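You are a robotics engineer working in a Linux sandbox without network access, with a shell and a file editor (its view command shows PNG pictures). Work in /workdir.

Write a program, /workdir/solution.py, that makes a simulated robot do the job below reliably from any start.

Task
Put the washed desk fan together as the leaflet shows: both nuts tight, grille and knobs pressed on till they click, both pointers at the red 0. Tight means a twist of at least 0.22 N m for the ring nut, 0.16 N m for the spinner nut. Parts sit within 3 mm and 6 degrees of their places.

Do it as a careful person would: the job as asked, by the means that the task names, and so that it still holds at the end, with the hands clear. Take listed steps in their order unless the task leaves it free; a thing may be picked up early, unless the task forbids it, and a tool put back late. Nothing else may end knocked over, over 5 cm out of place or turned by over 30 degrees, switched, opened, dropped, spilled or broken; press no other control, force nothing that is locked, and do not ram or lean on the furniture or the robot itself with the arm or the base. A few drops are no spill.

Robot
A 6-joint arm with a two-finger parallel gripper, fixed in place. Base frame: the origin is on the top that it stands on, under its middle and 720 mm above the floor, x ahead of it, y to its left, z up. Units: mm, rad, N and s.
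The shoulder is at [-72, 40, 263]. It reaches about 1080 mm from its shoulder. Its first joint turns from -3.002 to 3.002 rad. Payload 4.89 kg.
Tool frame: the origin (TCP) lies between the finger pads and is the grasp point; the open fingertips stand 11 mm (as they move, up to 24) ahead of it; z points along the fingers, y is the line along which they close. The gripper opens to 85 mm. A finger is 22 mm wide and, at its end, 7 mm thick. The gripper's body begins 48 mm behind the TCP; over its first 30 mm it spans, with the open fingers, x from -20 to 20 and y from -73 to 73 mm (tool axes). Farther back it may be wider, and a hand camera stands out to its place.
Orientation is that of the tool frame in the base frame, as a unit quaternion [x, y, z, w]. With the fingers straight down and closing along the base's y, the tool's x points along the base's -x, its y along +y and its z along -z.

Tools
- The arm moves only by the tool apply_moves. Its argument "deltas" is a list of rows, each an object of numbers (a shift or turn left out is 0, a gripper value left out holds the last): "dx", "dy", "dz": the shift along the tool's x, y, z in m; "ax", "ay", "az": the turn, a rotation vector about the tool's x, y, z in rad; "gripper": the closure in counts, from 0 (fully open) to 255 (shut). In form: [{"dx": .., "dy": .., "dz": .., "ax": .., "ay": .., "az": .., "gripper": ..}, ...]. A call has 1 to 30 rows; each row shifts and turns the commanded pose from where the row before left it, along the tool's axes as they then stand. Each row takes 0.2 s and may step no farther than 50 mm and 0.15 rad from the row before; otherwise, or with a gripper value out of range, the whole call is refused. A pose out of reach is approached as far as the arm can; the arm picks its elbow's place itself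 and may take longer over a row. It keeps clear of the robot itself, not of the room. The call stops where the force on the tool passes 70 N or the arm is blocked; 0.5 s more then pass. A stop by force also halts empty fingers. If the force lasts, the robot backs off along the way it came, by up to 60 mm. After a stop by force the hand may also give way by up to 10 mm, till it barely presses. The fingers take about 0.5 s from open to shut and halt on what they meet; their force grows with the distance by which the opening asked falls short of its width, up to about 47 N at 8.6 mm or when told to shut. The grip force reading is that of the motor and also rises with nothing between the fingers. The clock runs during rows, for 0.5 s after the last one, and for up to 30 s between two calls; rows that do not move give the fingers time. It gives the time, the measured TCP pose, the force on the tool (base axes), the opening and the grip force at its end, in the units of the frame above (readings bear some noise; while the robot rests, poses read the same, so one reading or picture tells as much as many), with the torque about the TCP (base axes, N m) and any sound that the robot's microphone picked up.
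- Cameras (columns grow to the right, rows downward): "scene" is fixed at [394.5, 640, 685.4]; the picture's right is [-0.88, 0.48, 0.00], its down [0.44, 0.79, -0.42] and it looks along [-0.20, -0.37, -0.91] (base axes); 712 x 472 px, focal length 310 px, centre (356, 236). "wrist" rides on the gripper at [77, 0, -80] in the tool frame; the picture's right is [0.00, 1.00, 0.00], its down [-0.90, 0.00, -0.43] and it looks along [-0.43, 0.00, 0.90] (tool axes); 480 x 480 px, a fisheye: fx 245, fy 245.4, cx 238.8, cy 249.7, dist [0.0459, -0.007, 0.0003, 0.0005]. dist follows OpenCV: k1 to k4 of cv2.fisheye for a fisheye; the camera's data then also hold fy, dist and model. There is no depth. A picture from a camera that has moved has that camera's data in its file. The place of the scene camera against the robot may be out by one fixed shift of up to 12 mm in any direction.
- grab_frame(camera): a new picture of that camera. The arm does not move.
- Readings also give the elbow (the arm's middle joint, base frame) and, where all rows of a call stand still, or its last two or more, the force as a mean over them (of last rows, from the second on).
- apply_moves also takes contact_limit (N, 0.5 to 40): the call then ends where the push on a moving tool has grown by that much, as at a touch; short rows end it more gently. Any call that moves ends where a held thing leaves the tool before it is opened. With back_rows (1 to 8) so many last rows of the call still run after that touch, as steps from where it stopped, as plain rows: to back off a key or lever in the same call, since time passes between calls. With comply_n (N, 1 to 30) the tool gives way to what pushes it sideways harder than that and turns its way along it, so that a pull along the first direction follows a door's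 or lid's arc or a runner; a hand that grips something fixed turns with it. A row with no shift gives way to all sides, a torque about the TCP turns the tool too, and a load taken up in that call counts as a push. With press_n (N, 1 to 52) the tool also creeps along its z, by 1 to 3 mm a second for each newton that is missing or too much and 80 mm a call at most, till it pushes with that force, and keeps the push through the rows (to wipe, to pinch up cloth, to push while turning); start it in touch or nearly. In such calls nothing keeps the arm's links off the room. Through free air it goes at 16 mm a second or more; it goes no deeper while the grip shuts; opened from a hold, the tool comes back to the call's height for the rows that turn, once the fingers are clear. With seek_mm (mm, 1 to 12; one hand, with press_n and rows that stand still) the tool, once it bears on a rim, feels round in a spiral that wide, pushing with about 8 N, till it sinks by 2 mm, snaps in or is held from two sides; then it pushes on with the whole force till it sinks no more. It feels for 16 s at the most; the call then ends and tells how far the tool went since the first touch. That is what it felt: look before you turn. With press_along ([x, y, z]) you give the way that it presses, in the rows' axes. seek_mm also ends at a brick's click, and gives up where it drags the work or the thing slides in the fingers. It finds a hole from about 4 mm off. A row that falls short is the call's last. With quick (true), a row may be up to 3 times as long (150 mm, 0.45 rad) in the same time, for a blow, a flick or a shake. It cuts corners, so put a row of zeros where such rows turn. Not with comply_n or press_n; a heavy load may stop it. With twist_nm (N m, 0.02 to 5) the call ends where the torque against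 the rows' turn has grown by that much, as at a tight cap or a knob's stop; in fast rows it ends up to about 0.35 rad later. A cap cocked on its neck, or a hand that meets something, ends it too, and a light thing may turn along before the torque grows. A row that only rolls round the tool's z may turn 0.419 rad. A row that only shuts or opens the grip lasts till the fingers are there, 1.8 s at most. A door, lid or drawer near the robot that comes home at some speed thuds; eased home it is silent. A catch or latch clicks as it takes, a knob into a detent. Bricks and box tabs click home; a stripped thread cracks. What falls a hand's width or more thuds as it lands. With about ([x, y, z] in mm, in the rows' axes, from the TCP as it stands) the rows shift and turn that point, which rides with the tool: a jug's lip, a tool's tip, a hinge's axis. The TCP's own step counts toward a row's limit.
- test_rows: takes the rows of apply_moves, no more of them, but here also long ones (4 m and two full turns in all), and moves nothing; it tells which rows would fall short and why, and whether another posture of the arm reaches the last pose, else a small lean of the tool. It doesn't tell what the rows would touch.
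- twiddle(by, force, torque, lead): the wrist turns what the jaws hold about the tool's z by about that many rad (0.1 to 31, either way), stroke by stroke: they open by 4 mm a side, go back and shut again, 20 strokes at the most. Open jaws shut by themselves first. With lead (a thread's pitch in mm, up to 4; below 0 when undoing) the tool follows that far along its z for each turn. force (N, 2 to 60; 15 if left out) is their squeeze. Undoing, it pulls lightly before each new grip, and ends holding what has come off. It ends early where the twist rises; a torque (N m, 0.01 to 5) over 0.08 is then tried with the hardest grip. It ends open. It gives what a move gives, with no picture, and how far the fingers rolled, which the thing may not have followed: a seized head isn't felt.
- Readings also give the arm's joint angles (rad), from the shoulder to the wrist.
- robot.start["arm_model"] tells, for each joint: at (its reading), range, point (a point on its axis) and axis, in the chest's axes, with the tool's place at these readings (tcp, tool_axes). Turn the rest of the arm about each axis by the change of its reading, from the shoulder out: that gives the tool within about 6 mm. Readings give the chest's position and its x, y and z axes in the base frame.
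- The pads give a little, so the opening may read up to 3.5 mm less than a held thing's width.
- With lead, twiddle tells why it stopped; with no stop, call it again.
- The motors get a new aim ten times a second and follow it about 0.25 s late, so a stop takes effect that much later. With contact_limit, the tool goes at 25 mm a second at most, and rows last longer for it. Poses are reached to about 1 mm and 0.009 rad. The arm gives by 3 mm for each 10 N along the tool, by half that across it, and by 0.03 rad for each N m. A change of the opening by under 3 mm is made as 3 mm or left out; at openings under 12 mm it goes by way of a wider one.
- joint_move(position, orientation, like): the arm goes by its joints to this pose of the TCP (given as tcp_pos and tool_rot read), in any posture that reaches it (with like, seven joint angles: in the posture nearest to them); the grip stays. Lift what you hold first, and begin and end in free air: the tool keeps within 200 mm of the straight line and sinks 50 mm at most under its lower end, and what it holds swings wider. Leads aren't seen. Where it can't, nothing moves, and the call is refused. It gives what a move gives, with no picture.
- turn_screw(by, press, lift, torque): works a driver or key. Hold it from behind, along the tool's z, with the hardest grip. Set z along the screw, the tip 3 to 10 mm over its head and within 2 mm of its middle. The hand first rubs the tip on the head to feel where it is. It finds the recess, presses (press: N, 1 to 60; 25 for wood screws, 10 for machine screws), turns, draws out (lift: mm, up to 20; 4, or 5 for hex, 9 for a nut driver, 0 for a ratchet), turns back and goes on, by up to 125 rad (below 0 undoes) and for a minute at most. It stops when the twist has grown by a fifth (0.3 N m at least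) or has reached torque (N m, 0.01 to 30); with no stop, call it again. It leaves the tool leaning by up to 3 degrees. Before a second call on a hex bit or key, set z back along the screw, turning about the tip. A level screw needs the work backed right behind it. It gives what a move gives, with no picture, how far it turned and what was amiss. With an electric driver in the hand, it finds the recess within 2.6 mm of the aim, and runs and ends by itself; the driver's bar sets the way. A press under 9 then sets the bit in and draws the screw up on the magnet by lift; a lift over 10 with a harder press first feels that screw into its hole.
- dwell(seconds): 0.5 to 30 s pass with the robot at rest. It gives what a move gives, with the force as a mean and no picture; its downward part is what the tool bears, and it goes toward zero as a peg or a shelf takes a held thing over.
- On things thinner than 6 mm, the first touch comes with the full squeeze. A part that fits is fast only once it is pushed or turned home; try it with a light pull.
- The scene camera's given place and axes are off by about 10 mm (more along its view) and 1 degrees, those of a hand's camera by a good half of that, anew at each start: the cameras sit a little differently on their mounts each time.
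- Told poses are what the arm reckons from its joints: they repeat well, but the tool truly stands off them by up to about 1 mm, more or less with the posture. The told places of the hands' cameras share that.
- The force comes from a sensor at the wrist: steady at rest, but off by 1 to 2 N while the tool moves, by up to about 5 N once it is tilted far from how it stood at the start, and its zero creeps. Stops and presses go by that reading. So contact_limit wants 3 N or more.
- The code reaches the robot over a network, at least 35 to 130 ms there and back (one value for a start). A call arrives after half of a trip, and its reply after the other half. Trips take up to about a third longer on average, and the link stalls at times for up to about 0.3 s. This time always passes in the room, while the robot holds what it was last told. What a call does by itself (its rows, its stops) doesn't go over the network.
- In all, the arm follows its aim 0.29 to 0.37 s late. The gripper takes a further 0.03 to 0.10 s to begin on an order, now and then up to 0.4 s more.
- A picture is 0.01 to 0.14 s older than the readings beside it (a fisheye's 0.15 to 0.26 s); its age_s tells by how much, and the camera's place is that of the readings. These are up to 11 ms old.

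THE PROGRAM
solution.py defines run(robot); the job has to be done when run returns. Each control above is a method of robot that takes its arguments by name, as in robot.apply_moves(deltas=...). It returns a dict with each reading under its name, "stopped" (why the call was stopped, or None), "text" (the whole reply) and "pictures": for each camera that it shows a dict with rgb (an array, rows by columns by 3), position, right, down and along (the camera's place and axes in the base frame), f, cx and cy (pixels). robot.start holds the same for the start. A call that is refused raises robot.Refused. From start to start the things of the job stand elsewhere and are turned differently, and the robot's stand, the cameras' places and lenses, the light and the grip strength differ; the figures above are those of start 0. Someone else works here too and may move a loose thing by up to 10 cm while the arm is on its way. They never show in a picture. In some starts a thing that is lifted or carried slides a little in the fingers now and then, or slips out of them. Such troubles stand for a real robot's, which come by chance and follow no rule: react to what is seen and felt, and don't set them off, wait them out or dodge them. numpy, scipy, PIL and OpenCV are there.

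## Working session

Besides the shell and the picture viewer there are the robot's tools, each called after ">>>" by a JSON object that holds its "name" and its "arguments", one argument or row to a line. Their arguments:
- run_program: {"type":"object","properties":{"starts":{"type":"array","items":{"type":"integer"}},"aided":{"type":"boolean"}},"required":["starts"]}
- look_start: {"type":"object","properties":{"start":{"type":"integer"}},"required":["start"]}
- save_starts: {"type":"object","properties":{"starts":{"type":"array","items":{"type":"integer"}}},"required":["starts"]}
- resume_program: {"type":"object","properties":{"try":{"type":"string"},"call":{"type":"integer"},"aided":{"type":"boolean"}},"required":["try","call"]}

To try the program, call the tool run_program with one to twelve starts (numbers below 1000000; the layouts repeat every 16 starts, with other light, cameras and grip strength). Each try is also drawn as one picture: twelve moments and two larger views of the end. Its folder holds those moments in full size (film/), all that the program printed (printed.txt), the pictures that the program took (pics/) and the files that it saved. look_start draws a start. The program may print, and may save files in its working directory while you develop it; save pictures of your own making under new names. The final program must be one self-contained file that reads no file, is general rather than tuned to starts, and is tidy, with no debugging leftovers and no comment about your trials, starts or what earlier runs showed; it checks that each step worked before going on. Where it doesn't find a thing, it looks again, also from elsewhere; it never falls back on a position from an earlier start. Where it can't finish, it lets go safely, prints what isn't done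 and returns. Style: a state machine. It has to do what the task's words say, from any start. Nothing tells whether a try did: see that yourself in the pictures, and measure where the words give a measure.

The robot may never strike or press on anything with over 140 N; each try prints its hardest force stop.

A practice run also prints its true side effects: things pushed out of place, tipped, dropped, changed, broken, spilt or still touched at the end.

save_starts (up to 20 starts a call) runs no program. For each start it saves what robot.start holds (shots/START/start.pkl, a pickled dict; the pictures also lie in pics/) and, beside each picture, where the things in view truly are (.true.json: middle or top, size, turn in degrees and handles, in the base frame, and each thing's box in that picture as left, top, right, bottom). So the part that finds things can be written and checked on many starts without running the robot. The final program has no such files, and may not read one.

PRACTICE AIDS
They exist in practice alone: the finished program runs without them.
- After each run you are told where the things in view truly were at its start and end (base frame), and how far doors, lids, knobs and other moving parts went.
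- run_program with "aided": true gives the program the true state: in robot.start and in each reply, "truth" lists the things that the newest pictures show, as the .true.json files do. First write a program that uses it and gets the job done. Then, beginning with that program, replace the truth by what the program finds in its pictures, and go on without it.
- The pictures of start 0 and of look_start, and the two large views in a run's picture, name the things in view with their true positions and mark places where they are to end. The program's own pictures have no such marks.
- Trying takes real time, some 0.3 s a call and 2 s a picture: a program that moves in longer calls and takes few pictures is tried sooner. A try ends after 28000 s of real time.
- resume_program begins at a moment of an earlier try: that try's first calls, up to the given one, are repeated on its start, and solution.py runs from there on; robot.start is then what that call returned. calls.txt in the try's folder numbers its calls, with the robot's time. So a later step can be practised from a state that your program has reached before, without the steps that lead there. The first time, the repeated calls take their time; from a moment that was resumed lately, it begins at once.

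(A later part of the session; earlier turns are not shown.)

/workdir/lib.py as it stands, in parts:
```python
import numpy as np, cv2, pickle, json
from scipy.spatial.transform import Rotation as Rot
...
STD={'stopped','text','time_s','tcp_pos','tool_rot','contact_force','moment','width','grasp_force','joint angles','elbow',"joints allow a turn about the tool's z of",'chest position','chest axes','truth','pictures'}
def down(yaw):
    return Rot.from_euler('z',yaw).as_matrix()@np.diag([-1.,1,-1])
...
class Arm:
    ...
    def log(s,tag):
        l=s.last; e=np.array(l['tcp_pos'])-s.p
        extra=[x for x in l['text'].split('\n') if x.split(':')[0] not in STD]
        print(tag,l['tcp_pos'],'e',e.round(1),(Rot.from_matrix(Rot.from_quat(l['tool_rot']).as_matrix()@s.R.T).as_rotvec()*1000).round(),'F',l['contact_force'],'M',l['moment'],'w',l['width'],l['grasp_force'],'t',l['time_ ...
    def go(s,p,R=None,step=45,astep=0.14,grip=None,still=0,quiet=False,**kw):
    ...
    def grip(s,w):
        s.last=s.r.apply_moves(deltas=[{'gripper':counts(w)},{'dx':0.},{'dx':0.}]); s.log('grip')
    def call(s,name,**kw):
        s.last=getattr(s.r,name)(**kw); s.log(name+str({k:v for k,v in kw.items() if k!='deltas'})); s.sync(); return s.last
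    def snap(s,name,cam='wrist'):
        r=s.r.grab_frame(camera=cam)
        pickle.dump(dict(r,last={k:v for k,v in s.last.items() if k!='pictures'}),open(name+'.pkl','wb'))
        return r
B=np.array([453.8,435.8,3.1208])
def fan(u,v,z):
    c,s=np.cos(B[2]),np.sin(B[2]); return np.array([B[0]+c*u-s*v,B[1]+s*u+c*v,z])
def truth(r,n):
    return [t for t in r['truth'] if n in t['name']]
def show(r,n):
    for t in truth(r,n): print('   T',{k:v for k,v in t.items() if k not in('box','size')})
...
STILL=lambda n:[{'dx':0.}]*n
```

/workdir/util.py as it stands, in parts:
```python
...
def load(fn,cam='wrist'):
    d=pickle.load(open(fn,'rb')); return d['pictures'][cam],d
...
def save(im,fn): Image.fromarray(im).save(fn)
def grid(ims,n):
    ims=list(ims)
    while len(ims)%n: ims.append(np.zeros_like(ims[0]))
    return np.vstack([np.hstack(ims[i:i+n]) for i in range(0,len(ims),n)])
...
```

```bash
cd /workdir; head -52 runs/004*/printed.txt | cut -c1-330
```

```text
go [577.0, 250.1, 329.9] e [ 0.   0.1 -0.1] [0. 2. 0.] F [-0.8, -0.9, -0.4] M [0.13, -0.14, 0.0] w 85.2 0.1 t 1.9  ['mean force: [-0.78, 0.22, -0.53]']
go [799.7, 349.6, 99.0] e [-0.3 -0.4 -1. ] [0. 0. 0.] F [-1.1, -0.3, -0.5] M [0.04, -0.19, -0.01] w 85.2 0.2 t 4.7  ['mean force: [-0.47, 0.35, -0.65]']
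go [800.9, 350.0, 99.0] e [ 0.6  0.  -1. ] [0. 0. 0.] F [-1.3, 0.0, -0.5] M [0.0, -0.2, 0.0] w 85.2 0.0 t 5.8  
go [800.9, 350.0, 99.0] e [ 0.3  0.  -1. ] [0. 0. 0.] F [-1.1, -0.3, -0.6] M [0.04, -0.18, 0.0] w 85.2 0.0 t 7.0  
go [800.9, 350.0, 99.0] e [ 0.  0. -1.] [0. 0. 0.] F [-0.9, 0.0, -0.6] M [0.0, -0.15, -0.01] w 85.2 0.0 t 8.1  
go [800.9, 350.0, 99.0] e [-0.3  0.  -1. ] [0. 0. 0.] F [-1.2, -0.2, -0.4] M [0.03, -0.19, 0.0] w 85.2 0.1 t 9.3  
go [800.9, 350.0, 99.0] e [ 0.  0. -1.] [0. 0. 0.] F [-0.6, 0.0, -0.5] M [0.02, -0.11, 0.0] w 85.2 0.0 t 10.4  
go [800.9, 350.0, 99.0] e [ 0.3  0.  -1. ] [0. 0. 0.] F [-1.0, -0.1, -0.4] M [0.02, -0.16, 0.0] w 85.2 0.0 t 11.6  
go [800.9, 350.0, 99.0] e [ 0.6  0.  -1. ] [0. 0. 0.] F [-1.0, -0.4, -0.3] M [0.06, -0.16, -0.01] w 85.2 0.0 t 12.7  
go [800.9, 350.0, 99.0] e [ 0.9  0.  -1. ] [0. 0. 0.] F [-0.8, -0.1, -0.5] M [0.02, -0.13, 0.0] w 85.2 0.0 t 13.9  
go [810.2, 349.6, 14.7] e [ 0.2 -0.4 14.7] [0. 0. 0.] F [-1.0, -0.1, 0.8] M [0.04, -0.14, -0.01] w 85.2 0.5 t 21.9 stopped in row 28: the force on the tool changed by as much as was asked; the commanded pose now lies on the row's line, as far along as the tool got ["stopped in row 28: the force on the tool changed by as much as 
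go [810.2, 350.1, 24.7] e [ 0.2  0.1 24.7] [0. 0. 0.] F [-0.8, -0.4, -0.2] M [0.05, -0.11, 0.01] w 49.6 0.1 t 27.9 stopped in row 19: the force on the tool changed by as much as was asked; the commanded pose now lies on the row's line, as far along as the tool got ["stopped in row 19: the force on the tool changed by as much as 
go [810.4, 349.9, 27.6] e [ 0.4 -0.1 27.6] [0. 0. 0.] F [-0.3, -0.7, 0.8] M [0.12, -0.04, 0.0] w 27.6 0.0 t 33.2 stopped in row 15: the force on the tool changed by as much as was asked; the commanded pose now lies on the row's line, as far along as the tool got ["stopped in row 15: the force on the tool changed by as much as wa
go [809.4, 350.2, 27.8] e [-0.6  0.2 27.8] [0. 0. 0.] F [-1.3, -0.6, 1.1] M [0.1, -0.18, 0.0] w 0.0 48.5 t 38.4 stopped in row 15: the force on the tool changed by as much as was asked; the commanded pose now lies on the row's line, as far along as the tool got ["stopped in row 15: the force on the tool changed by as much as was
go [871.1, 436.1, 69.4] e [ 0.1  0.1 -0.6] [-3.  3. -0.] F [-0.4, 0.3, 0.2] M [-0.05, -0.09, -0.01] w 50.0 0.0 t 43.3  ['mean force: [-1.02, 0.07, 0.3]']
go [871.1, 436.1, 31.3] e [ 0.1  0.1 -0.7] [-3.  3. -0.] F [-0.5, 0.4, -0.2] M [-0.06, -0.1, -0.01] w 49.6 0.1 t 45.2  ['mean force: [-0.41, 0.37, -0.06]']
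grip [871.0, 436.1, 31.5] e [ 0.   0.1 -0.5] [-3.  3. -0.] F [-0.8, 0.0, 0.0] M [-0.02, -0.12, 0.0] w 28.0 58.2 t 46.9  ['mean force: [-0.75, 0.01, 0.08]']
go [871.3, 435.6, 99.1] e [ 0.3 -0.4 -0.9] [-3.  3. -0.] F [-1.3, 0.1, -0.5] M [-0.02, -0.21, 0.0] w 28.0 58.4 t 49.2  ['mean force: [-1.35, 0.17, -0.46]']
go [495.6, 435.1, 99.7] e [-0.2 -0.2 -0.3] [ 2. -2.  5.] F [-1.2, 0.4, -0.1] M [-0.04, -0.19, -0.03] w 28.0 58.4 t 53.1  ['mean force: [-1.42, 0.26, -0.27]']
go [495.7, 435.1, 72.9] e [-0.1 -0.2 -0.1] [ 2. -2.  5.] F [-1.1, -0.2, -0.1] M [0.04, -0.18, -0.01] w 28.0 57.9 t 54.9  ['mean force: [-1.01, 0.24, -0.27]']
   T {'name': 'pointer knob', 'centre': [493.0, 435.0, 55.0], 'yaw': 178.0, 'tilt': 0, 'foot_top_z': [45.0, 64.0]}
   T {'name': 'pointer knob', 'centre': [740.0, 451.0, 14.0], 'yaw': 167.0, 'tilt': 0, 'foot_top_z': [4.0, 23.0]}
go [495.7, 435.2, 65.6] e [-0.1 -0.1 15.6] [ 2. -2.  5.] F [-1.1, 0.3, 0.0] M [-0.04, -0.19, 0.0] w 28.0 58.4 t 58.0 stopped in row 11: the force on the tool changed by as much as was asked; the commanded pose now lies on the row's line, as far along as the tool got ["stopped in row 11: the force on the tool changed by as much a
   T {'name': 'pointer knob', 'centre': [493.0, 435.0, 48.0], 'yaw': 178.0, 'tilt': 0, 'foot_top_z': [38.0, 57.0]}
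   T {'name': 'pointer knob', 'centre': [740.0, 451.0, 14.0], 'yaw': 167.0, 'tilt': 0, 'foot_top_z': [4.0, 23.0]}
apply_moves{'press_n': 8} [495.8, 435.3, 65.6] e [0.1 0.1 0. ] [0. 0. 0.] F [-3.2, -1.2, 7.2] M [-0.07, -0.16, 0.0] w 28.0 58.7 t 60.5  ['mean force: [-3.28, -1.38, 7.63]']
apply_moves{'press_n': 15} [495.8, 435.3, 65.6] e [0. 0. 0.] [0. 0. 0.] F [-5.7, -3.2, 16.8] M [-0.1, -0.07, 0.01] w 28.0 59.5 t 62.8  ['mean force: [-5.11, -2.7, 14.52]']
apply_moves{'press_n': 25} [495.9, 435.4, 65.6] e [0.1 0.1 0. ] [-2.  2.  0.] F [-7.7, -4.5, 24.2] M [-0.15, -0.03, 0.01] w 28.0 58.2 t 65.2  ['mean force: [-7.61, -4.52, 23.97]']
apply_moves{'press_n': 35} [495.3, 435.1, 55.9] e [-0.6 -0.3 -9.7] [0. 0. 0.] F [-9.0, -4.5, 20.8] M [-0.18, 0.08, -0.03] w 27.2 53.5 t 67.5  ['mean force: [-9.35, -4.9, 28.0]']
apply_moves{'press_n': 45} [496.5, 434.8, 51.8] e [ 1.2 -0.3 -4.1] [ 2.  2. -4.] F [-3.7, 0.3, 1.3] M [0.04, -0.05, 0.0] w 27.2 49.5 t 68.8 stopped in row 4: the force on the tool passed its limit at 94 N (the readings are from after the stop); the commanded pose is now the measured one ['mean force: [-7.14, -6.48, 28.39]', 'sto
   T {'name': 'pointer knob', 'centre': [490.0, 435.0, 43.0], 'yaw': 152.0, 'tilt': 35, 'foot_top_z': [25.0, 62.0]}
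   T {'name': 'pointer knob', 'centre': [740.0, 451.0, 14.0], 'yaw': 167.0, 'tilt': 0, 'foot_top_z': [4.0, 23.0]}
apply_moves{'press_n': 1} [496.5, 434.7, 51.8] e [ 0.  -0.1  0. ] [ 0. -0.  2.] F [-3.8, 0.7, 0.4] M [0.04, -0.07, -0.02] w 27.2 49.8 t 71.2  ['mean force: [-3.83, 0.55, 1.05]', 'stops so far: 1, the hardest at 94 N']
grip [497.5, 434.3, 52.0] e [ 1.  -0.4  0.2] [0. 0. 0.] F [-1.8, 0.6, -0.3] M [-0.08, -0.27, -0.01] w 50.4 0.1 t 72.8  ['mean force: [-2.08, 0.46, -0.24]', 'stops so far: 1, the hardest at 94 N']
go [497.4, 434.1, 101.4] e [ 0.9 -0.6 -0.4] [0. 0. 0.] F [-1.5, -0.3, -0.8] M [0.06, -0.22, -0.03] w 50.4 0.0 t 74.8  ['mean force: [-1.63, -0.16, -0.54]', 'stops so far: 1, the hardest at 94 N']
   T {'name': 'pointer knob', 'centre': [496.0, 435.0, 39.0], 'yaw': 156.0, 'tilt': 0, 'foot_top_z': [29.0, 48.0]}
   T {'name': 'pointer knob', 'centre': [740.0, 451.0, 14.0], 'yaw': 167.0, 'tilt': 0, 'foot_top_z': [4.0, 23.0]}
go [740.3, 453.4, 69.8] e [ 1.3 -0.6 -0.2] [-8. -1.  3.] F [-0.7, -0.3, -0.7] M [0.05, -0.1, -0.01] w 50.4 0.0 t 78.2  ['mean force: [-0.51, 0.2, -0.42]', 'stops so far: 1, the hardest at 94 N']
go [740.0, 453.1, 32.1] e [ 1.  -0.9  0.1] [-8. -1.  3.] F [-1.7, 0.1, 0.6] M [-0.03, -0.26, 0.0] w 50.4 0.0 t 80.1  ['mean force: [-1.39, -0.03, 0.14]', 'stops so far: 1, the hardest at 94 N']
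grip [740.1, 453.2, 32.3] e [ 1.1 -0.8  0.3] [-6.  1.  1.] F [-2.0, -0.1, 2.4] M [0.01, -0.27, 0.0] w 28.0 58.7 t 81.8  ['mean force: [-2.14, -0.31, 1.83]', 'stops so far: 1, the hardest at 94 N']
go [740.1, 453.5, 99.5] e [ 1.1 -0.5 -0.5] [-8.  1.  1.] F [-0.8, 0.2, -0.5] M [-0.01, -0.12, -0.03] w 28.0 59.2 t 84.1  ['mean force: [-0.75, 0.25, -0.41]', 'stops so far: 1, the hardest at 94 N']
go [413.0, 437.2, 99.3] e [ 1.2  0.1 -0.7] [-6.  0. -7.] F [-1.3, -0.1, -0.3] M [0.01, -0.2, -0.01] w 27.6 56.7 t 87.0  ['mean force: [-1.58, -0.1, -0.4]', 'stops so far: 1, the hardest at 94 N']
go [412.9, 437.1, 72.7] e [ 1.1  0.  -0.3] [-6.  0. -7.] F [-0.7, 0.1, -0.7] M [0.01, -0.11, -0.01] w 27.6 56.3 t 88.7  ['mean force: [-0.73, 0.17, -0.69]', 'stops so far: 1, the hardest at 94 N']
   T {'name': 'pointer knob', 'centre': [496.0, 435.0, 39.0], 'yaw': 156.0, 'tilt': 0, 'foot_top_z': [29.0, 48.0]}
   T {'name': 'pointer knob', 'centre': [413.0, 437.0, 54.0], 'yaw': 168.0, 'tilt': 0, 'foot_top_z': [44.0, 63.0]}
go [413.4, 437.0, 66.1] e [ 1.6 -0.1 16.1] [-6.  0. -7.] F [-1.5, 0.4, 0.3] M [-0.07, -0.22, 0.01] w 27.6 57.0 t 91.5 stopped in row 10: the force on the tool changed by as much as was asked; the commanded pose now lies on the row's line, as far along as the tool got ['stops so far: 1, the hardest at 94 N', "stopped in row 10: t
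   T {'name': 'pointer knob', 'centre': [496.0, 435.0, 39.0], 'yaw': 156.0, 'tilt': 0, 'foot_top_z': [29.0, 48.0]}
   T {'name': 'pointer knob', 'centre': [413.0, 437.0, 48.0], 'yaw': 168.0, 'tilt': 0, 'foot_top_z': [38.0, 57.0]}
apply_moves{'press_n': 8} [413.5, 437.1, 66.1] e [0.1 0.1 0. ] [0. 0. 0.] F [-3.0, -0.5, 7.8] M [-0.19, -0.13, 0.0] w 27.6 56.6 t 94.0  ['mean force: [-3.11, -0.75, 7.66]', 'stops so far: 1, the hardest at 94 N']
apply_moves{'press_n': 15} [413.5, 437.2, 66.1] e [0.  0.1 0. ] [ 0.  2. -0.] F [-4.9, -1.9, 15.0] M [-0.25, -0.1, 0.0] w 27.6 56.7 t 96.3  ['mean force: [-4.66, -1.96, 14.56]', 'stops so far: 1, the hardest at 94 N']
apply_moves{'press_n': 25} [414.3, 437.4, 65.4] e [ 0.8  0.2 -0.7] [-0. -6.  0.] F [-3.4, -2.9, 23.6] M [-0.2, -0.06, 0.0] w 27.6 56.1 t 98.7  ['mean force: [-4.4, -3.13, 22.89]', 'stops so far: 1, the hardest at 94 N']
apply_moves{'press_n': 35} [418.3, 437.1, 56.8] e [ 4.  -0.3 -8.6] [  2. -12.   0.] F [5.0, -7.4, 33.4] M [-0.16, -0.23, 0.05] w 27.6 51.3 t 101.0  ['mean force: [4.09, -5.8, 28.49]', 'stops so far: 1, the hardest at 94 N']
```

```bash
cd /workdir; python3 - <<'EOF'
s=open('lib.py').read()
s=s.replace("""        extra=[x for x in l['text'].split('\\n') if x.split(':')[0] not in STD]""","""        extra=[x[:230] if not x.startswith('stopped in') else x[:75] for x in l['text'].split('\\n') if x.split(':')[0] not in STD|{'mean force','stops so far'}]""")
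s=s.replace("l['stopped'] or '',extra or '')","extra or '')")
s=s.replace("import numpy as np, cv2, pickle, json","""import numpy as np, cv2, pickle, json, builtins
def print(*a):
    with open('log.txt','a') as f: builtins.print(*a,file=f)""")
s+='''
def near(r,n,c):
    return min(truth(r,n),key=lambda t:np.linalg.norm(np.array(t['centre'][:2])-np.array(c)[:2]))
def tcp(a): return np.array(a.last['tcp_pos'])
def fine(a,p,R=None,n=3,dz=4):
    p=np.array(p,float)
    a.go(p+Z*dz*n,R,step=20,still=1,quiet=True)
    for i in range(n):
        e=p+Z*dz*(n-i)-tcp(a)
        a.go(a.p+e*0.8-Z*dz,still=1,quiet=True)
    print('fine',(tcp(a)-p).round(2))
def wrap(x): return (x+np.pi)%(2*np.pi)-np.pi
'''
open('lib.py','w').write(s)
EOF
cat > exp4.py <<'EOF'
def run(robot):
    a=Arm(robot)
    a.go([577,250,330],down(0),quiet=True)
    a.go([750,400,200],down(0),still=2,quiet=True)
    for k,u in enumerate((-42,42)):
        a.go(a.p*[1,1,0]+Z*120,grip=50,quiet=True)
        t=truth(robot.start,'knob')[k]; c=np.array(t['centre'])
        yp=B[2]-np.pi
        y=wrap(yp+np.radians(t['yaw'])-B[2])
        a.go([c[0],c[1],70],down(y),still=2,quiet=True); t=near(a.snap(f'k{k}_above'),'knob',c); c=t['centre']
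        fine(a,[c[0],c[1],32]); a.snap(f'k{k}_at')
        a.grip(0)
        a.go([c[0],c[1],100],step=15,still=2,quiet=True); a.snap(f'k{k}_lift')
        a.go(fan(u,-0.4,100),down(yp),still=2,quiet=True)
        t=near(a.snap(f'k{k}_over'),'knob',a.p); off=(np.array(t['centre'])-tcp(a))*[1,1,0]; print(off)
        fine(a,fan(u,-0.4,72)-off*.7); a.snap(f'k{k}_near')
        a.go(a.p-Z*20,step=1,contact_limit=4); print(near(a.snap(f'k{k}_touch'),'knob',a.p))
        a.call('apply_moves',deltas=STILL(8),press_n=10,seek_mm=4)
        for f in (15,22,30):
            a.call('apply_moves',deltas=STILL(8),press_n=f,**({'comply_n':3} if k else {}))
            if 'click' in a.last['text']: break
        print(near(a.snap(f'k{k}_pressed'),'knob',a.p))
        a.call('apply_moves',deltas=STILL(8),press_n=1)
        a.grip(50)
        a.go(a.p+Z*50,step=15,still=2,quiet=True);print(near(a.snap(f'k{k}_done'),'knob',a.p))
    a.go([a.p[0],a.p[1],260],quiet=True,grip=30)
    a.go([692,354,260],down(0),quiet=True)
    a.go([692,354,90],down(0),quiet=True,still=2)
    c=near(a.snap('g_above'),'guard',a.p)['centre']
    fine(a,[c[0],c[1]+85.3,40-11+24]); a.snap('g_at')
    a.grip(0)
    a.go(a.p+Z*40,step=10,still=2); show(a.snap('g_lift'),'guard')
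    a.go([a.p[0],a.p[1],250],quiet=True)
    S=fan(0,120.7,0)
    a.go(S+[0,85.3,250],still=2); r=a.snap('g_over'); show(r,'guard')
    fine(a,S+[0,85.3,49+135]); show(a.snap('g_near'),'guard')
    a.go(a.p-Z*30,step=1,contact_limit=4); show(a.snap('g_touch'),'guard')
EOF
cat lib.py exp4.py > solution.py
```

```text
(no output)
```

>>> {"name": "run_program", "arguments": {
  "starts": [8],
  "aided": true
}}

```text
start 8: the program ran to its end; ended at 115 s after 82 calls; force stops 0; side effects: breeze guard is still touched; picture: runs/005_start8/film.png
truly, at the start (base frame, mm): desk fan base middle [452.0, 349.0, 89.0], turned 179.0 degrees; rear guard middle [692.0, 269.0, 22.0], turned 54.0 degrees; three-winged rotor middle [249.0, 423.0, 20.0], turned -163.0 degrees; pointer knob middle [871.0, 436.0, 14.0], turned -80.0 degrees; pointer knob middle [739.0, 454.0, 14.0], turned 168.0 degrees; ring nut middle [656.0, 468.0, 12.0], turned 140.0 degrees; spinner nut middle [55.0, 463.0, 13.0], turned -65.0 degrees; front grille middle [124.0, 276.0, 40.0], turned 177.0 degrees; desk fan leaflet middle [556.0, -58.0, 133.0], turned 178.0 degrees; blue parts tray middle [751.0, 326.0, 7.0], turned 177.0 degrees
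truly, at the end (base frame, mm): desk fan base middle [452.0, 349.0, 89.0], turned 179.0 degrees; rear guard middle [455.0, 316.0, 151.0], turned 56.0 degrees; three-winged rotor middle [249.0, 423.0, 20.0], turned -163.0 degrees; pointer knob middle [495.0, 435.0, 39.0], turned 164.0 degrees; pointer knob middle [411.0, 435.0, 39.0], turned 179.0 degrees; ring nut middle [656.0, 468.0, 12.0], turned 140.0 degrees; spinner nut middle [55.0, 463.0, 13.0], turned -65.0 degrees; front grille middle [124.0, 276.0, 40.0], turned 177.0 degrees; teal parts tray middle [177.0, 338.0, 7.0], turned 177.0 degrees; blue parts tray middle [751.0, 326.0, 7.0], turned 177.0 degrees
```

```bash
cd /workdir; cat runs/005*/log.txt | cut -c1-520; tail -3 runs/005*/calls.txt | cut -c1-200
```

```text
fine [-0.1  0.5  0. ]
grip [870.9, 436.5, 32.1] e [-0.7 -0.3  0.3] [-3.  3. -3.] F [-1.0, 0.8, -0.2] M [-0.12, -0.17, 0.0] w 28.0 58.8 t 15.5 
[-0.8  0.  -0. ]
fine [0.94 0.17 0.6 ]
go [497.2, 435.5, 65.7] e [ 0.2  0.1 13.6] [ 2. -2.  3.] F [-0.4, 0.1, 0.4] M [-0.01, -0.09, 0.0] w 27.6 55.1 t 29.2 ['stopped in row 10: the force on the tool changed by as much as was asked; t']
{'name': 'pointer knob', 'centre': [497.0, 436.0, 48.0], 'size': [28.0, 28.0, 19.0], 'yaw': 165.0, 'tilt': 0, 'foot_top_z': [38.0, 57.0]}
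apply_moves{'press_n': 10, 'seek_mm': 4} [496.3, 434.3, 56.8] e [-0.9 -1.2 -8.9] [-4. -2.  2.] F [-0.8, -0.2, 1.6] M [0.02, -0.11, -0.01] w 27.6 55.8 t 34.9 ['the tool went since the first touch: [-1.2, -1.1, -8.7]', 'stopped in row 8: it sank and bears again, or is held from two sides; the c']
apply_moves{'press_n': 15} [496.7, 434.6, 56.6] e [ 0.4  0.3 -0.2] [ 2. -0.  0.] F [-4.5, -2.3, 15.1] M [-0.07, -0.06, -0.02] w 27.6 54.5 t 37.3 
apply_moves{'press_n': 22} [496.7, 434.5, 56.6] e [ 0.  -0.1  0. ] [0. 0. 0.] F [-6.4, -3.8, 20.4] M [-0.07, -0.03, -0.01] w 27.6 55.1 t 39.6 
apply_moves{'press_n': 30} [496.9, 434.4, 55.9] e [ 0.2 -0.1 -0.7] [0. 0. 0.] F [-8.4, -5.6, 28.8] M [-0.12, 0.0, -0.02] w 27.6 54.6 t 42.0 
{'name': 'pointer knob', 'centre': [496.0, 434.0, 39.0], 'size': [28.0, 28.0, 19.0], 'yaw': 164.0, 'tilt': 0, 'foot_top_z': [29.0, 48.0]}
apply_moves{'press_n': 1} [496.2, 434.6, 56.2] e [-0.7  0.2  0.3] [-2.  0. -0.] F [-0.7, -0.2, 0.7] M [-0.01, -0.14, 0.0] w 27.6 54.2 t 44.5 
grip [496.1, 434.6, 55.2] e [-0.1  0.  -1. ] [ 2. -0.  0.] F [-0.4, 0.5, 0.1] M [-0.07, -0.07, -0.01] w 50.0 0.1 t 46.0 
{'name': 'pointer knob', 'centre': [495.0, 435.0, 39.0], 'size': [28.0, 28.0, 19.0], 'yaw': 164.0, 'tilt': 0, 'foot_top_z': [29.0, 48.0]}
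fine [-0.1 -0.2 -0.2]
grip [738.9, 453.8, 31.9] e [ 0.5 -0.5  0.9] [ 4. -4.  3.] F [-1.5, 0.0, 0.0] M [-0.01, -0.2, -0.01] w 28.0 58.7 t 58.1 
[ 0.2 -0.1 -0. ]
fine [ 0.52  0.36 -0.3 ]
go [412.1, 437.6, 65.9] e [ 0.2  0.5 12.8] [ 6. -4. -3.] F [-0.6, -0.3, 0.8] M [0.05, -0.1, 0.0] w 28.0 58.5 t 70.4 ['stopped in row 9: the force on the tool changed by as much as was asked; th']
{'name': 'pointer knob', 'centre': [413.0, 438.0, 48.0], 'size': [28.0, 28.0, 19.0], 'yaw': 178.0, 'tilt': 0, 'foot_top_z': [38.0, 57.0]}
apply_moves{'press_n': 10, 'seek_mm': 4} [410.9, 435.9, 57.3] e [-1.2 -1.7 -8.6] [-0. -8. -0.] F [-0.2, -0.1, 1.3] M [0.02, -0.01, -0.02] w 28.0 58.4 t 75.9 ['the tool went since the first touch: [-1.4, -1.9, -8.7]', 'stopped in row 8: it sank and bears again, or is held from two sides; the c']
apply_moves{'press_n': 15, 'comply_n': 3} [411.4, 435.9, 57.1] e [ 0.5  0.  -0.2] [ 2. -0.  0.] F [-1.7, -0.2, 15.0] M [-0.05, 0.11, -0.02] w 28.0 59.0 t 78.3 
apply_moves{'press_n': 22, 'comply_n': 3} [411.3, 436.0, 57.0] e [-0.1  0.1 -0.1] [-0. -4. -0.] F [-0.6, -1.8, 20.0] M [-0.11, 0.11, -0.01] w 28.0 58.6 t 80.7 
apply_moves{'press_n': 30, 'comply_n': 3} [411.3, 435.9, 56.9] e [ 0.  -0.1 -0.1] [ 2. -2.  0.] F [-2.5, -1.8, 29.4] M [-0.04, 0.1, -0.01] w 28.0 58.2 t 83.0 
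{'name': 'pointer knob', 'centre': [412.0, 436.0, 39.0], 'size': [28.0, 28.0, 19.0], 'yaw': 178.0, 'tilt': 1, 'foot_top_z': [29.0, 48.0]}
apply_moves{'press_n': 1} [410.5, 435.1, 57.1] e [-0.8 -0.8  0.2] [-2.  0. -0.] F [2.7, 1.8, 2.1] M [-0.01, -0.11, -0.01] w 28.0 58.8 t 85.5 
grip [409.3, 435.0, 56.3] e [-1.2 -0.1 -0.8] [-8.  4. -0.] F [-0.3, 0.3, 0.6] M [-0.04, -0.06, -0.01] w 49.6 0.1 t 87.1 
{'name': 'pointer knob', 'centre': [411.0, 435.0, 39.0], 'size': [28.0, 28.0, 19.0], 'yaw': 179.0, 'tilt': 0, 'foot_top_z': [29.0, 48.0]}
fine [-0.5 -0.8  0.7]
grip [691.4, 353.5, 53.7] e [-1.6 -1.  -2.1] [-4.  6.  2.] F [-0.3, 0.2, -0.7] M [-0.03, -0.04, 0.0] w 2.4 52.9 t 101.6 
go [691.7, 353.9, 93.1] e [-1.3 -0.6 -2.7] [-2.  6.  4.] F [-1.4, 0.5, -1.7] M [-0.01, -0.22, -0.01] w 2.4 52.9 t 103.6 
   T {'name': 'rear guard', 'centre': [696.0, 270.0, 61.0], 'yaw': 56.0, 'tilt': 0, 'foot_top_z': [42.0, 80.0]}
go [451.5, 400.8, 248.4] e [ 0.2  0.4 -1.6] [-2.  6.  4.] F [-0.6, 0.2, -0.7] M [0.04, -0.1, 0.0] w 2.4 52.8 t 107.6 
   T {'name': 'rear guard', 'centre': [456.0, 317.0, 216.0], 'yaw': 56.0, 'tilt': 1, 'foot_top_z': [197.0, 235.0]}
fine [-0.69  0.47  0.1 ]
   T {'name': 'rear guard', 'centre': [455.0, 317.0, 152.0], 'yaw': 56.0, 'tilt': 1, 'foot_top_z': [132.0, 171.0]}
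go [450.7, 400.7, 181.0] e [-0.7 -0.1 25.7] [-8.  8.  2.] F [-0.9, -0.1, 0.9] M [-0.04, -0.12, 0.0] w 2.4 52.8 t 114.9 ['stopped in row 6: the force on the tool changed by as much as was asked; th']
   T {'name': 'rear guard', 'centre': [455.0, 316.0, 151.0], 'yaw': 56.0, 'tilt': 1, 'foot_top_z': [131.0, 171.0]}
80 113.0 s grab_frame
81 114.9 s apply_moves
82 115.0 s grab_frame
```

```bash
cd /workdir; python3 -c "
from util import *
ims=[]
for n in ['k0_above','k0_at','k0_lift','k0_near','g_above','g_lift','g_over','g_near']:
    p,d=load(f'runs/005_start8/{n}.pkl'); ims.append(p['rgb'][110:,40:440] if n[0]=='k' else p['rgb'][110:,:400]); print(n,[ (t['centre'],t['yaw']) for t in d['truth'] if 'knob' in t['name']])
save(grid(ims,4),'pics/a.png')
print(load('runs/005_start8/k1_pressed.pkl')[1]['last']['text'])
"; grep -i -c click runs/005_start8/*.txt
```

```text
k0_above [([871.0, 436.0, 14.0], -80.0), ([739.0, 454.0, 14.0], 168.0)]
k0_at [([871.0, 436.0, 14.0], -80.0), ([739.0, 454.0, 14.0], 168.0)]
k0_lift [([871.0, 435.0, 81.0], -80.0), ([739.0, 454.0, 14.0], 168.0)]
k0_near [([497.0, 435.0, 55.0], 165.0), ([739.0, 454.0, 14.0], 168.0)]
g_above [([495.0, 435.0, 39.0], 164.0), ([411.0, 435.0, 39.0], 179.0)]
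g_lift [([495.0, 435.0, 39.0], 164.0), ([411.0, 435.0, 39.0], 179.0)]
g_over [([495.0, 435.0, 39.0], 164.0), ([411.0, 435.0, 39.0], 179.0)]
g_near [([495.0, 435.0, 39.0], 164.0), ([411.0, 435.0, 39.0], 179.0)]
time_s: 83.0
tcp_pos: [411.3, 435.9, 56.9]
tool_rot: [0.012, 1.0, 0.005, 0.009]
contact_force: [-2.5, -1.8, 29.4]
mean force: [-2.54, -2.37, 28.63]
moment: [-0.04, 0.1, -0.01]
width: 28.0
grasp_force: 58.2
joint angles: [0.653, 0.555, 0.0, 2.007, 2.583, 1.574, 0.675]
elbow: [233.9, 141.1, 624.2]
joints allow a turn about the tool's z of: [2.269, -3.665]
chest position: [-0.0, 0.0, 263.1]
chest axes: [[1.0, 0.0, 0.0004], [0.0, 1.0, 0.0004], [-0.0004, -0.0004, 1.0]]
runs/005_start8/calls.txt:0
runs/005_start8/log.txt:0
runs/005_start8/printed.txt:0
```

View /workdir/pics/a.png

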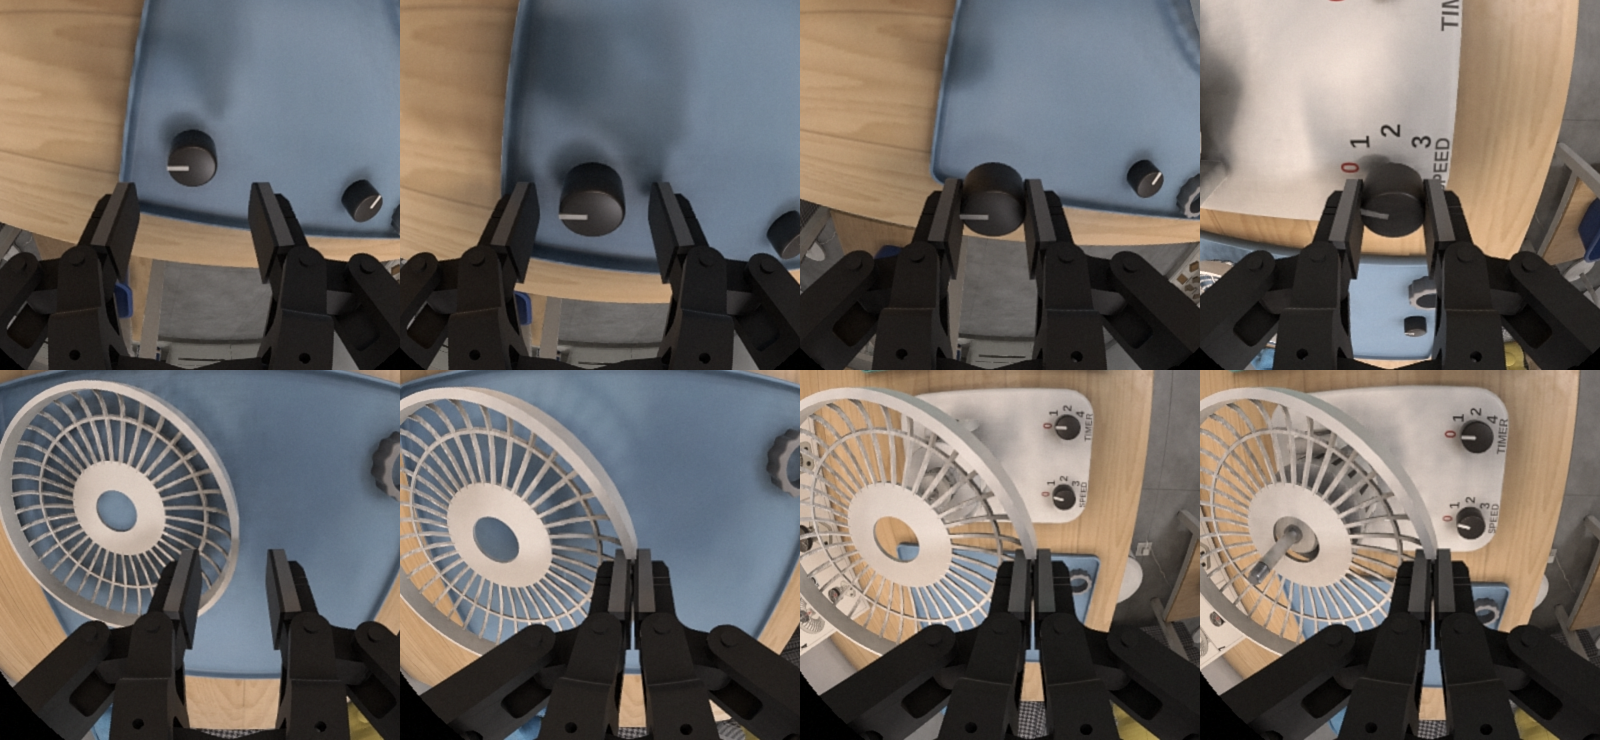

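```bash
cd /workdir; sed -n 45,66p runs/005_start8/calls.txt | tr '\n' ';'; cat > exp5.py <<'EOF'
def run(robot):
    a=Arm(robot)
    r=a.call('apply_moves',deltas=STILL(8),press_n=6,seek_mm=4); print(r['text'], r.keys())
    print(near(a.snap(f'k_a'),'knob',a.p))
    for i in range(2):
        a.go(a.p+Z*1.2,still=2)
    print(near(a.snap(f'k_a'),'knob',a.p))
    for f in (10,25,35,42,50):
        a.call('apply_moves',deltas=STILL(10),press_n=f,comply_n=3)
    print(near(a.snap(f'k_a'),'knob',a.p))
    a.call('apply_moves',deltas=STILL(10),press_n=1,comply_n=3)
    for i in range(3):
        a.go(a.p+Z*1.0,still=2)
    print(near(a.snap(f'k_a'),'knob',a.p))
    a.go(a.p-Z*3.0,still=2)
    for i in range(3):
        a.go(a.p,Rot.from_euler('z',0.05).as_matrix()@a.R,still=2)
    print(near(a.snap(f'k_a'),'knob',a.p))
EOF
cat lib.py exp5.py > solution.py
```

```text
45 64.4 s apply_moves;46 65.6 s apply_moves;47 66.7 s apply_moves;48 67.9 s apply_moves;49 68.0 s grab_frame;50 70.4 s apply_moves;51 70.5 s grab_frame;52 75.9 s apply_moves;53 78.3 s apply_moves;54 80.7 s apply_moves;55 83.0 s apply_moves;56 83.2 s grab_frame;57 85.5 s apply_moves;58 87.1 s apply_moves;59 89.1 s apply_moves;60 89.4 s grab_frame;61 90.9 s apply_moves;62 93.1 s apply_moves;63 95.0 s apply_moves;64 95.2 s grab_frame;65 96.5 s apply_moves;66 97.7 s apply_moves;
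```

>>> {"name": "resume_program", "arguments": {
  "try": "005_start8",
  "call": 50,
  "aided": true
}}

```text
start 8: the program ran to its end; ended at 102 s after 21 calls; force stops 4, the hardest at 160 N; side effects: breeze is still touched; breeze knob is still touched; picture: runs/006_start8/film.png
truly, at the start (base frame, mm): desk fan base middle [452.0, 349.0, 89.0], turned 179.0 degrees; rear guard middle [692.0, 269.0, 22.0], turned 54.0 degrees; three-winged rotor middle [249.0, 423.0, 20.0], turned -163.0 degrees; pointer knob middle [871.0, 436.0, 14.0], turned -80.0 degrees; pointer knob middle [739.0, 454.0, 14.0], turned 168.0 degrees; ring nut middle [656.0, 468.0, 12.0], turned 140.0 degrees; spinner nut middle [55.0, 463.0, 13.0], turned -65.0 degrees; front grille middle [124.0, 276.0, 40.0], turned 177.0 degrees; desk fan leaflet middle [556.0, -58.0, 133.0], turned 178.0 degrees; blue parts tray middle [751.0, 326.0, 7.0], turned 177.0 degrees
truly, at the end (base frame, mm): desk fan base middle [450.0, 347.0, 89.0], turned -180.0 degrees; rear guard middle [692.0, 269.0, 22.0], turned 54.0 degrees; three-winged rotor middle [249.0, 423.0, 20.0], turned -163.0 degrees; pointer knob middle [492.0, 434.0, 39.0], turned 163.0 degrees; pointer knob middle [408.0, 433.0, 39.0], turned -168.0 degrees; ring nut middle [656.0, 468.0, 12.0], turned 140.0 degrees; spinner nut middle [55.0, 463.0, 13.0], turned -65.0 degrees; front grille middle [124.0, 276.0, 40.0], turned 177.0 degrees; teal parts tray middle [177.0, 338.0, 7.0], turned 177.0 degrees; blue parts tray middle [751.0, 326.0, 7.0], turned 177.0 degrees
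```

```bash
cd /workdir; cat runs/006*/log.txt | cut -c1-520
```

```text
apply_moves{'press_n': 6, 'seek_mm': 4} [411.7, 435.8, 57.3] e [-0.3 -1.9 -8.6] [0. 0. 0.] F [-1.5, -0.1, 1.1] M [0.04, -0.23, 0.0] w 28.0 58.1 t 76.1 ['the tool went since the first touch: [-0.5, -2.0, -8.7]', 'stopped in row 8: it sank and bears again, or is held from two sides; the c']
time_s: 76.1
tcp_pos: [411.7, 435.8, 57.3]
tool_rot: [0.012, 1.0, 0.003, 0.002]
contact_force: [-1.5, -0.1, 1.1]
mean force: [-1.69, -0.06, 4.78]
moment: [0.04, -0.23, 0.0]
width: 28.0
grasp_force: 58.1
joint angles: [0.649, 0.555, 0.0, 1.997, 2.557, 1.569, 0.674]
elbow: [233.9, 140.9, 624.0]
joints allow a turn about the tool's z of: [2.269, -3.665]
the tool went since the first touch: [-0.5, -2.0, -8.7]
chest position: [0.1, 0.1, 263.1]
chest axes: [[1.0, 0.0, 0.0], [0.0, 1.0, 0.0], [0.0, 0.0, 1.0]]
stopped in row 8: it sank and bears again, or is held from two sides; the commanded pose is now the measured one dict_keys(['stopped', 'text', 'time_s', 'tcp_pos', 'tool_rot', 'contact_force', 'mean force', 'moment', 'width', 'grasp_force', 'joint angles', 'elbow', "joints allow a turn about the tool's z of", 'the tool went since the first touch', 'chest position', 'chest axes', 'stopped in row 8', 'truth', 'pictures'])
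{'name': 'pointer knob', 'centre': [412.0, 436.0, 39.0], 'size': [28.0, 28.0, 19.0], 'yaw': 178.0, 'tilt': 0, 'foot_top_z': [29.0, 48.0]}
go [411.8, 435.6, 58.1] e [ 0.1 -0.2 -0.4] [0. 0. 0.] F [-1.0, -0.5, -1.0] M [0.05, -0.17, 0.0] w 28.0 58.1 t 77.6 
go [411.7, 435.7, 59.0] e [ 0.  -0.1 -0.7] [0. 0. 0.] F [-1.0, -0.3, -0.6] M [0.04, -0.15, 0.0] w 28.0 58.0 t 79.0 
{'name': 'pointer knob', 'centre': [412.0, 436.0, 41.0], 'size': [28.0, 28.0, 19.0], 'yaw': 178.0, 'tilt': 0, 'foot_top_z': [31.0, 50.0]}
apply_moves{'press_n': 10, 'comply_n': 3} [411.6, 435.6, 56.9] e [-0.1 -0.2 -2.8] [ 2. -2. -0.] F [-2.0, 0.0, 10.2] M [0.06, -0.08, -0.01] w 28.0 58.4 t 81.8 
apply_moves{'press_n': 25, 'comply_n': 3} [411.5, 435.7, 56.7] e [-0.1  0.1 -0.2] [ 2. -2. -0.] F [-2.5, -1.1, 27.0] M [0.01, -0.05, -0.01] w 28.0 59.0 t 84.6 
apply_moves{'press_n': 35, 'comply_n': 3} [411.2, 435.5, 55.0] e [-0.3 -0.2 -1.7] [ 2. -6. -0.] F [-0.8, -1.0, 34.7] M [-0.04, -0.07, -0.01] w 28.0 58.6 t 87.3 ['heard: snap']
apply_moves{'press_n': 42, 'comply_n': 3} [408.6, 434.1, 51.9] e [-2.6 -1.4 -3.1] [-10.  12.   2.] F [-9.3, -6.4, 6.2] M [-0.17, 0.0, -0.03] w 28.0 58.8 t 89.0 ['stopped in row 5: the force on the tool passed its limit at 81 N (the readi']
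apply_moves{'press_n': 50, 'comply_n': 3} [408.6, 433.4, 54.2] e [ 0.  -0.7  2.3] [-10.  10.  -2.] F [-4.0, -2.1, 3.1] M [-0.28, 0.35, 0.0] w 28.0 59.1 t 90.6 ['heard: pop', 'stopped in row 4: the force on the tool passed its limit at 160 N (the read']
{'name': 'pointer knob', 'centre': [409.0, 434.0, 39.0], 'size': [28.0, 28.0, 19.0], 'yaw': -179.0, 'tilt': 0, 'foot_top_z': [29.0, 48.0]}
apply_moves{'press_n': 1, 'comply_n': 3} [409.3, 433.8, 51.9] e [ 0.7  0.4 -2.3] [ 10. -12.   0.] F [-2.6, 0.0, 1.4] M [-0.12, -0.15, -0.02] w 27.6 59.4 t 92.4 ['stopped in row 3: the force on the tool passed its limit at 114 N (the read']
go [409.2, 433.7, 52.8] e [-0.1 -0.1 -0.1] [ 2. -0.  0.] F [-0.7, -0.2, -0.4] M [0.03, -0.12, -0.03] w 27.6 58.5 t 93.7 
go [409.2, 433.7, 53.7] e [-0.1 -0.1 -0.2] [ 2. -0.  0.] F [-0.6, 0.3, 0.3] M [-0.03, -0.09, -0.02] w 27.6 58.6 t 95.1 
go [409.3, 433.5, 54.7] e [ 0.  -0.3 -0.2] [ 2. -0.  0.] F [-0.4, 0.2, -0.9] M [-0.01, -0.08, -0.02] w 27.6 59.2 t 96.4 
{'name': 'pointer knob', 'centre': [409.0, 434.0, 42.0], 'size': [28.0, 28.0, 19.0], 'yaw': -175.0, 'tilt': 0, 'foot_top_z': [32.0, 51.0]}
go [409.4, 433.8, 52.3] e [0.1 0.  0.4] [0. 0. 0.] F [-0.2, -0.5, -0.3] M [0.07, -0.04, -0.01] w 27.6 58.0 t 97.9 
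go [409.1, 433.6, 52.1] e [-0.2 -0.2  0.2] [ -2.   4. -50.] F [-1.3, 0.0, -0.2] M [0.0, -0.2, -0.01] w 27.6 58.9 t 98.7 ['stopped in row 1: the force on the tool passed its limit at 70 N (the readi']
go [409.1, 433.6, 51.9] e [ 0.   0.  -0.2] [ 0.  0. -0.] F [-0.4, 0.0, -1.0] M [0.0, -0.07, 0.01] w 27.6 58.5 t 100.1 
go [409.1, 433.6, 51.8] e [ 0.   0.  -0.3] [ 0.  0. -2.] F [-1.2, 0.5, 0.2] M [-0.06, -0.18, -0.02] w 27.6 58.7 t 101.4 
{'name': 'pointer knob', 'centre': [408.0, 433.0, 39.0], 'size': [28.0, 28.0, 19.0], 'yaw': -168.0, 'tilt': 0, 'foot_top_z': [29.0, 48.0]}
```

```bash
cd /workdir; cat > exp6.py <<'EOF'
def run(robot):
    a=Arm(robot)
    a.grip(40)
    for u in (42,-42):
        a.go(a.p*[1,1,0]+Z*85,step=15,quiet=True)
        a.grip(0)
        a.go(fan(u,0.5,77),down(B[2]-np.pi),step=15,quiet=True)
        a.go(a.p-Z*10,step=1,contact_limit=4)
        for f in (20,30,40,50):
            a.call('apply_moves',deltas=STILL(6),press_n=f,comply_n=4)
            if 'heard' in a.last['text']: print(a.last['heard']); break
        a.go(a.p+Z*20,step=5,quiet=True)
        print(near(a.snap(f'k_a'),'knob',a.p))
    a.grip(40)
    fine(a,fan(-42,0.5,58)); a.grip(26)
    for i in range(4):
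        a.go(a.p,Rot.from_euler('z',0.06).as_matrix()@a.R,still=2,astep=.02,twist_nm=0.15)
    print(near(a.snap(f'k_a'),'knob',a.p))
    a.grip(40)
    a.go([a.p[0],a.p[1],260],quiet=True)
    a.go([692,354,260],down(0),quiet=True,grip=24)
    a.go([692,354,90],down(0),quiet=True,still=2)
    c=near(a.snap('g_above'),'guard',a.p)['centre']
    fine(a,[c[0],c[1]+85.3,40-11+24])
    a.grip(0)
    a.go([a.p[0],a.p[1],250],quiet=True,step=25)
    S=fan(0,120.7,0)
    a.go(S+[0,85.3,250],still=2,quiet=True); t=near(a.snap('g_over'),'guard',a.p); off=(np.array(t['centre'])-tcp(a))*[1,1,0]
    fine(a,S-off+[0,0,49+137]); show(a.snap('g_near'),'guard')
    a.go(a.p-Z*30,step=1,contact_limit=4); show(a.snap('g_touch'),'guard')
    if a.p[2]>165:
        a.call('apply_moves',deltas=STILL(8),press_n=6,seek_mm=4);show(a.snap('g_seek'),'guard')
    a.grip(20); a.go([a.p[0],a.p[1],250],quiet=True,step=25,still=2);r=a.snap('g_done');show(r,'guard')
    c=truth(robot.start,'ring')[0]['centre']
    a.go([c[0],c[1],250],quiet=True,grip=65)
    a.go([c[0],c[1],70],quiet=True,still=2); c=near(a.snap('r_above'),'ring',c)['centre']
    fine(a,[c[0],c[1],4+4+22]); a.snap('r_at'); a.grip(0)
    a.go([a.p[0],a.p[1],240],quiet=True,step=25)
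    a.go(S+[0,0,220],still=2,quiet=True); t=near(a.snap('r_over'),'ring',a.p); off=(np.array(t['centre'])-tcp(a))*[1,1,0]; print(off)
    fine(a,S+[0,0,26+135]); show(a.snap('r_near'),'ring')
    a.go(a.p-Z*30,step=1,contact_limit=4); show(a.snap('r_touch'),'ring')
EOF
cat lib.py exp6.py > solution.py
```

```text
(no output)
```

>>> {"name": "resume_program", "arguments": {
  "try": "005_start8",
  "call": 52,
  "aided": true
}}

```text
start 8: the program ran to its end; ended at 179 s after 75 calls; force stops 0; side effects: breeze ring is still touched; breeze guard is still touched; picture: runs/007_start8/film.png
truly, at the start (base frame, mm): desk fan base middle [452.0, 349.0, 89.0], turned 179.0 degrees; rear guard middle [692.0, 269.0, 22.0], turned 54.0 degrees; three-winged rotor middle [249.0, 423.0, 20.0], turned -163.0 degrees; pointer knob middle [871.0, 436.0, 14.0], turned -80.0 degrees; pointer knob middle [739.0, 454.0, 14.0], turned 168.0 degrees; ring nut middle [656.0, 468.0, 12.0], turned 140.0 degrees; spinner nut middle [55.0, 463.0, 13.0], turned -65.0 degrees; front grille middle [124.0, 276.0, 40.0], turned 177.0 degrees; desk fan leaflet middle [556.0, -58.0, 133.0], turned 178.0 degrees; blue parts tray middle [751.0, 326.0, 7.0], turned 177.0 degrees
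truly, at the end (base frame, mm): desk fan base middle [383.0, 334.0, 95.0], turned 164.0 degrees; rear guard middle [355.0, 305.0, 159.0], turned 9.0 degrees; three-winged rotor middle [218.0, 423.0, 20.0], turned -167.0 degrees; pointer knob middle [452.0, 404.0, 49.0], turned 141.0 degrees; pointer knob middle [372.0, 427.0, 40.0], turned 163.0 degrees; ring nut middle [453.0, 314.0, 133.0], turned 114.0 degrees; spinner nut middle [27.0, 477.0, 13.0], turned -69.0 degrees; front grille middle [83.0, 286.0, 40.0], turned 173.0 degrees; blue parts tray middle [754.0, 322.0, 7.0], turned 177.0 degrees; teal parts tray middle [137.0, 344.0, 7.0], turned 172.0 degrees; desk fan leaflet middle [556.0, -58.0, 133.0], turned 178.0 degrees
```

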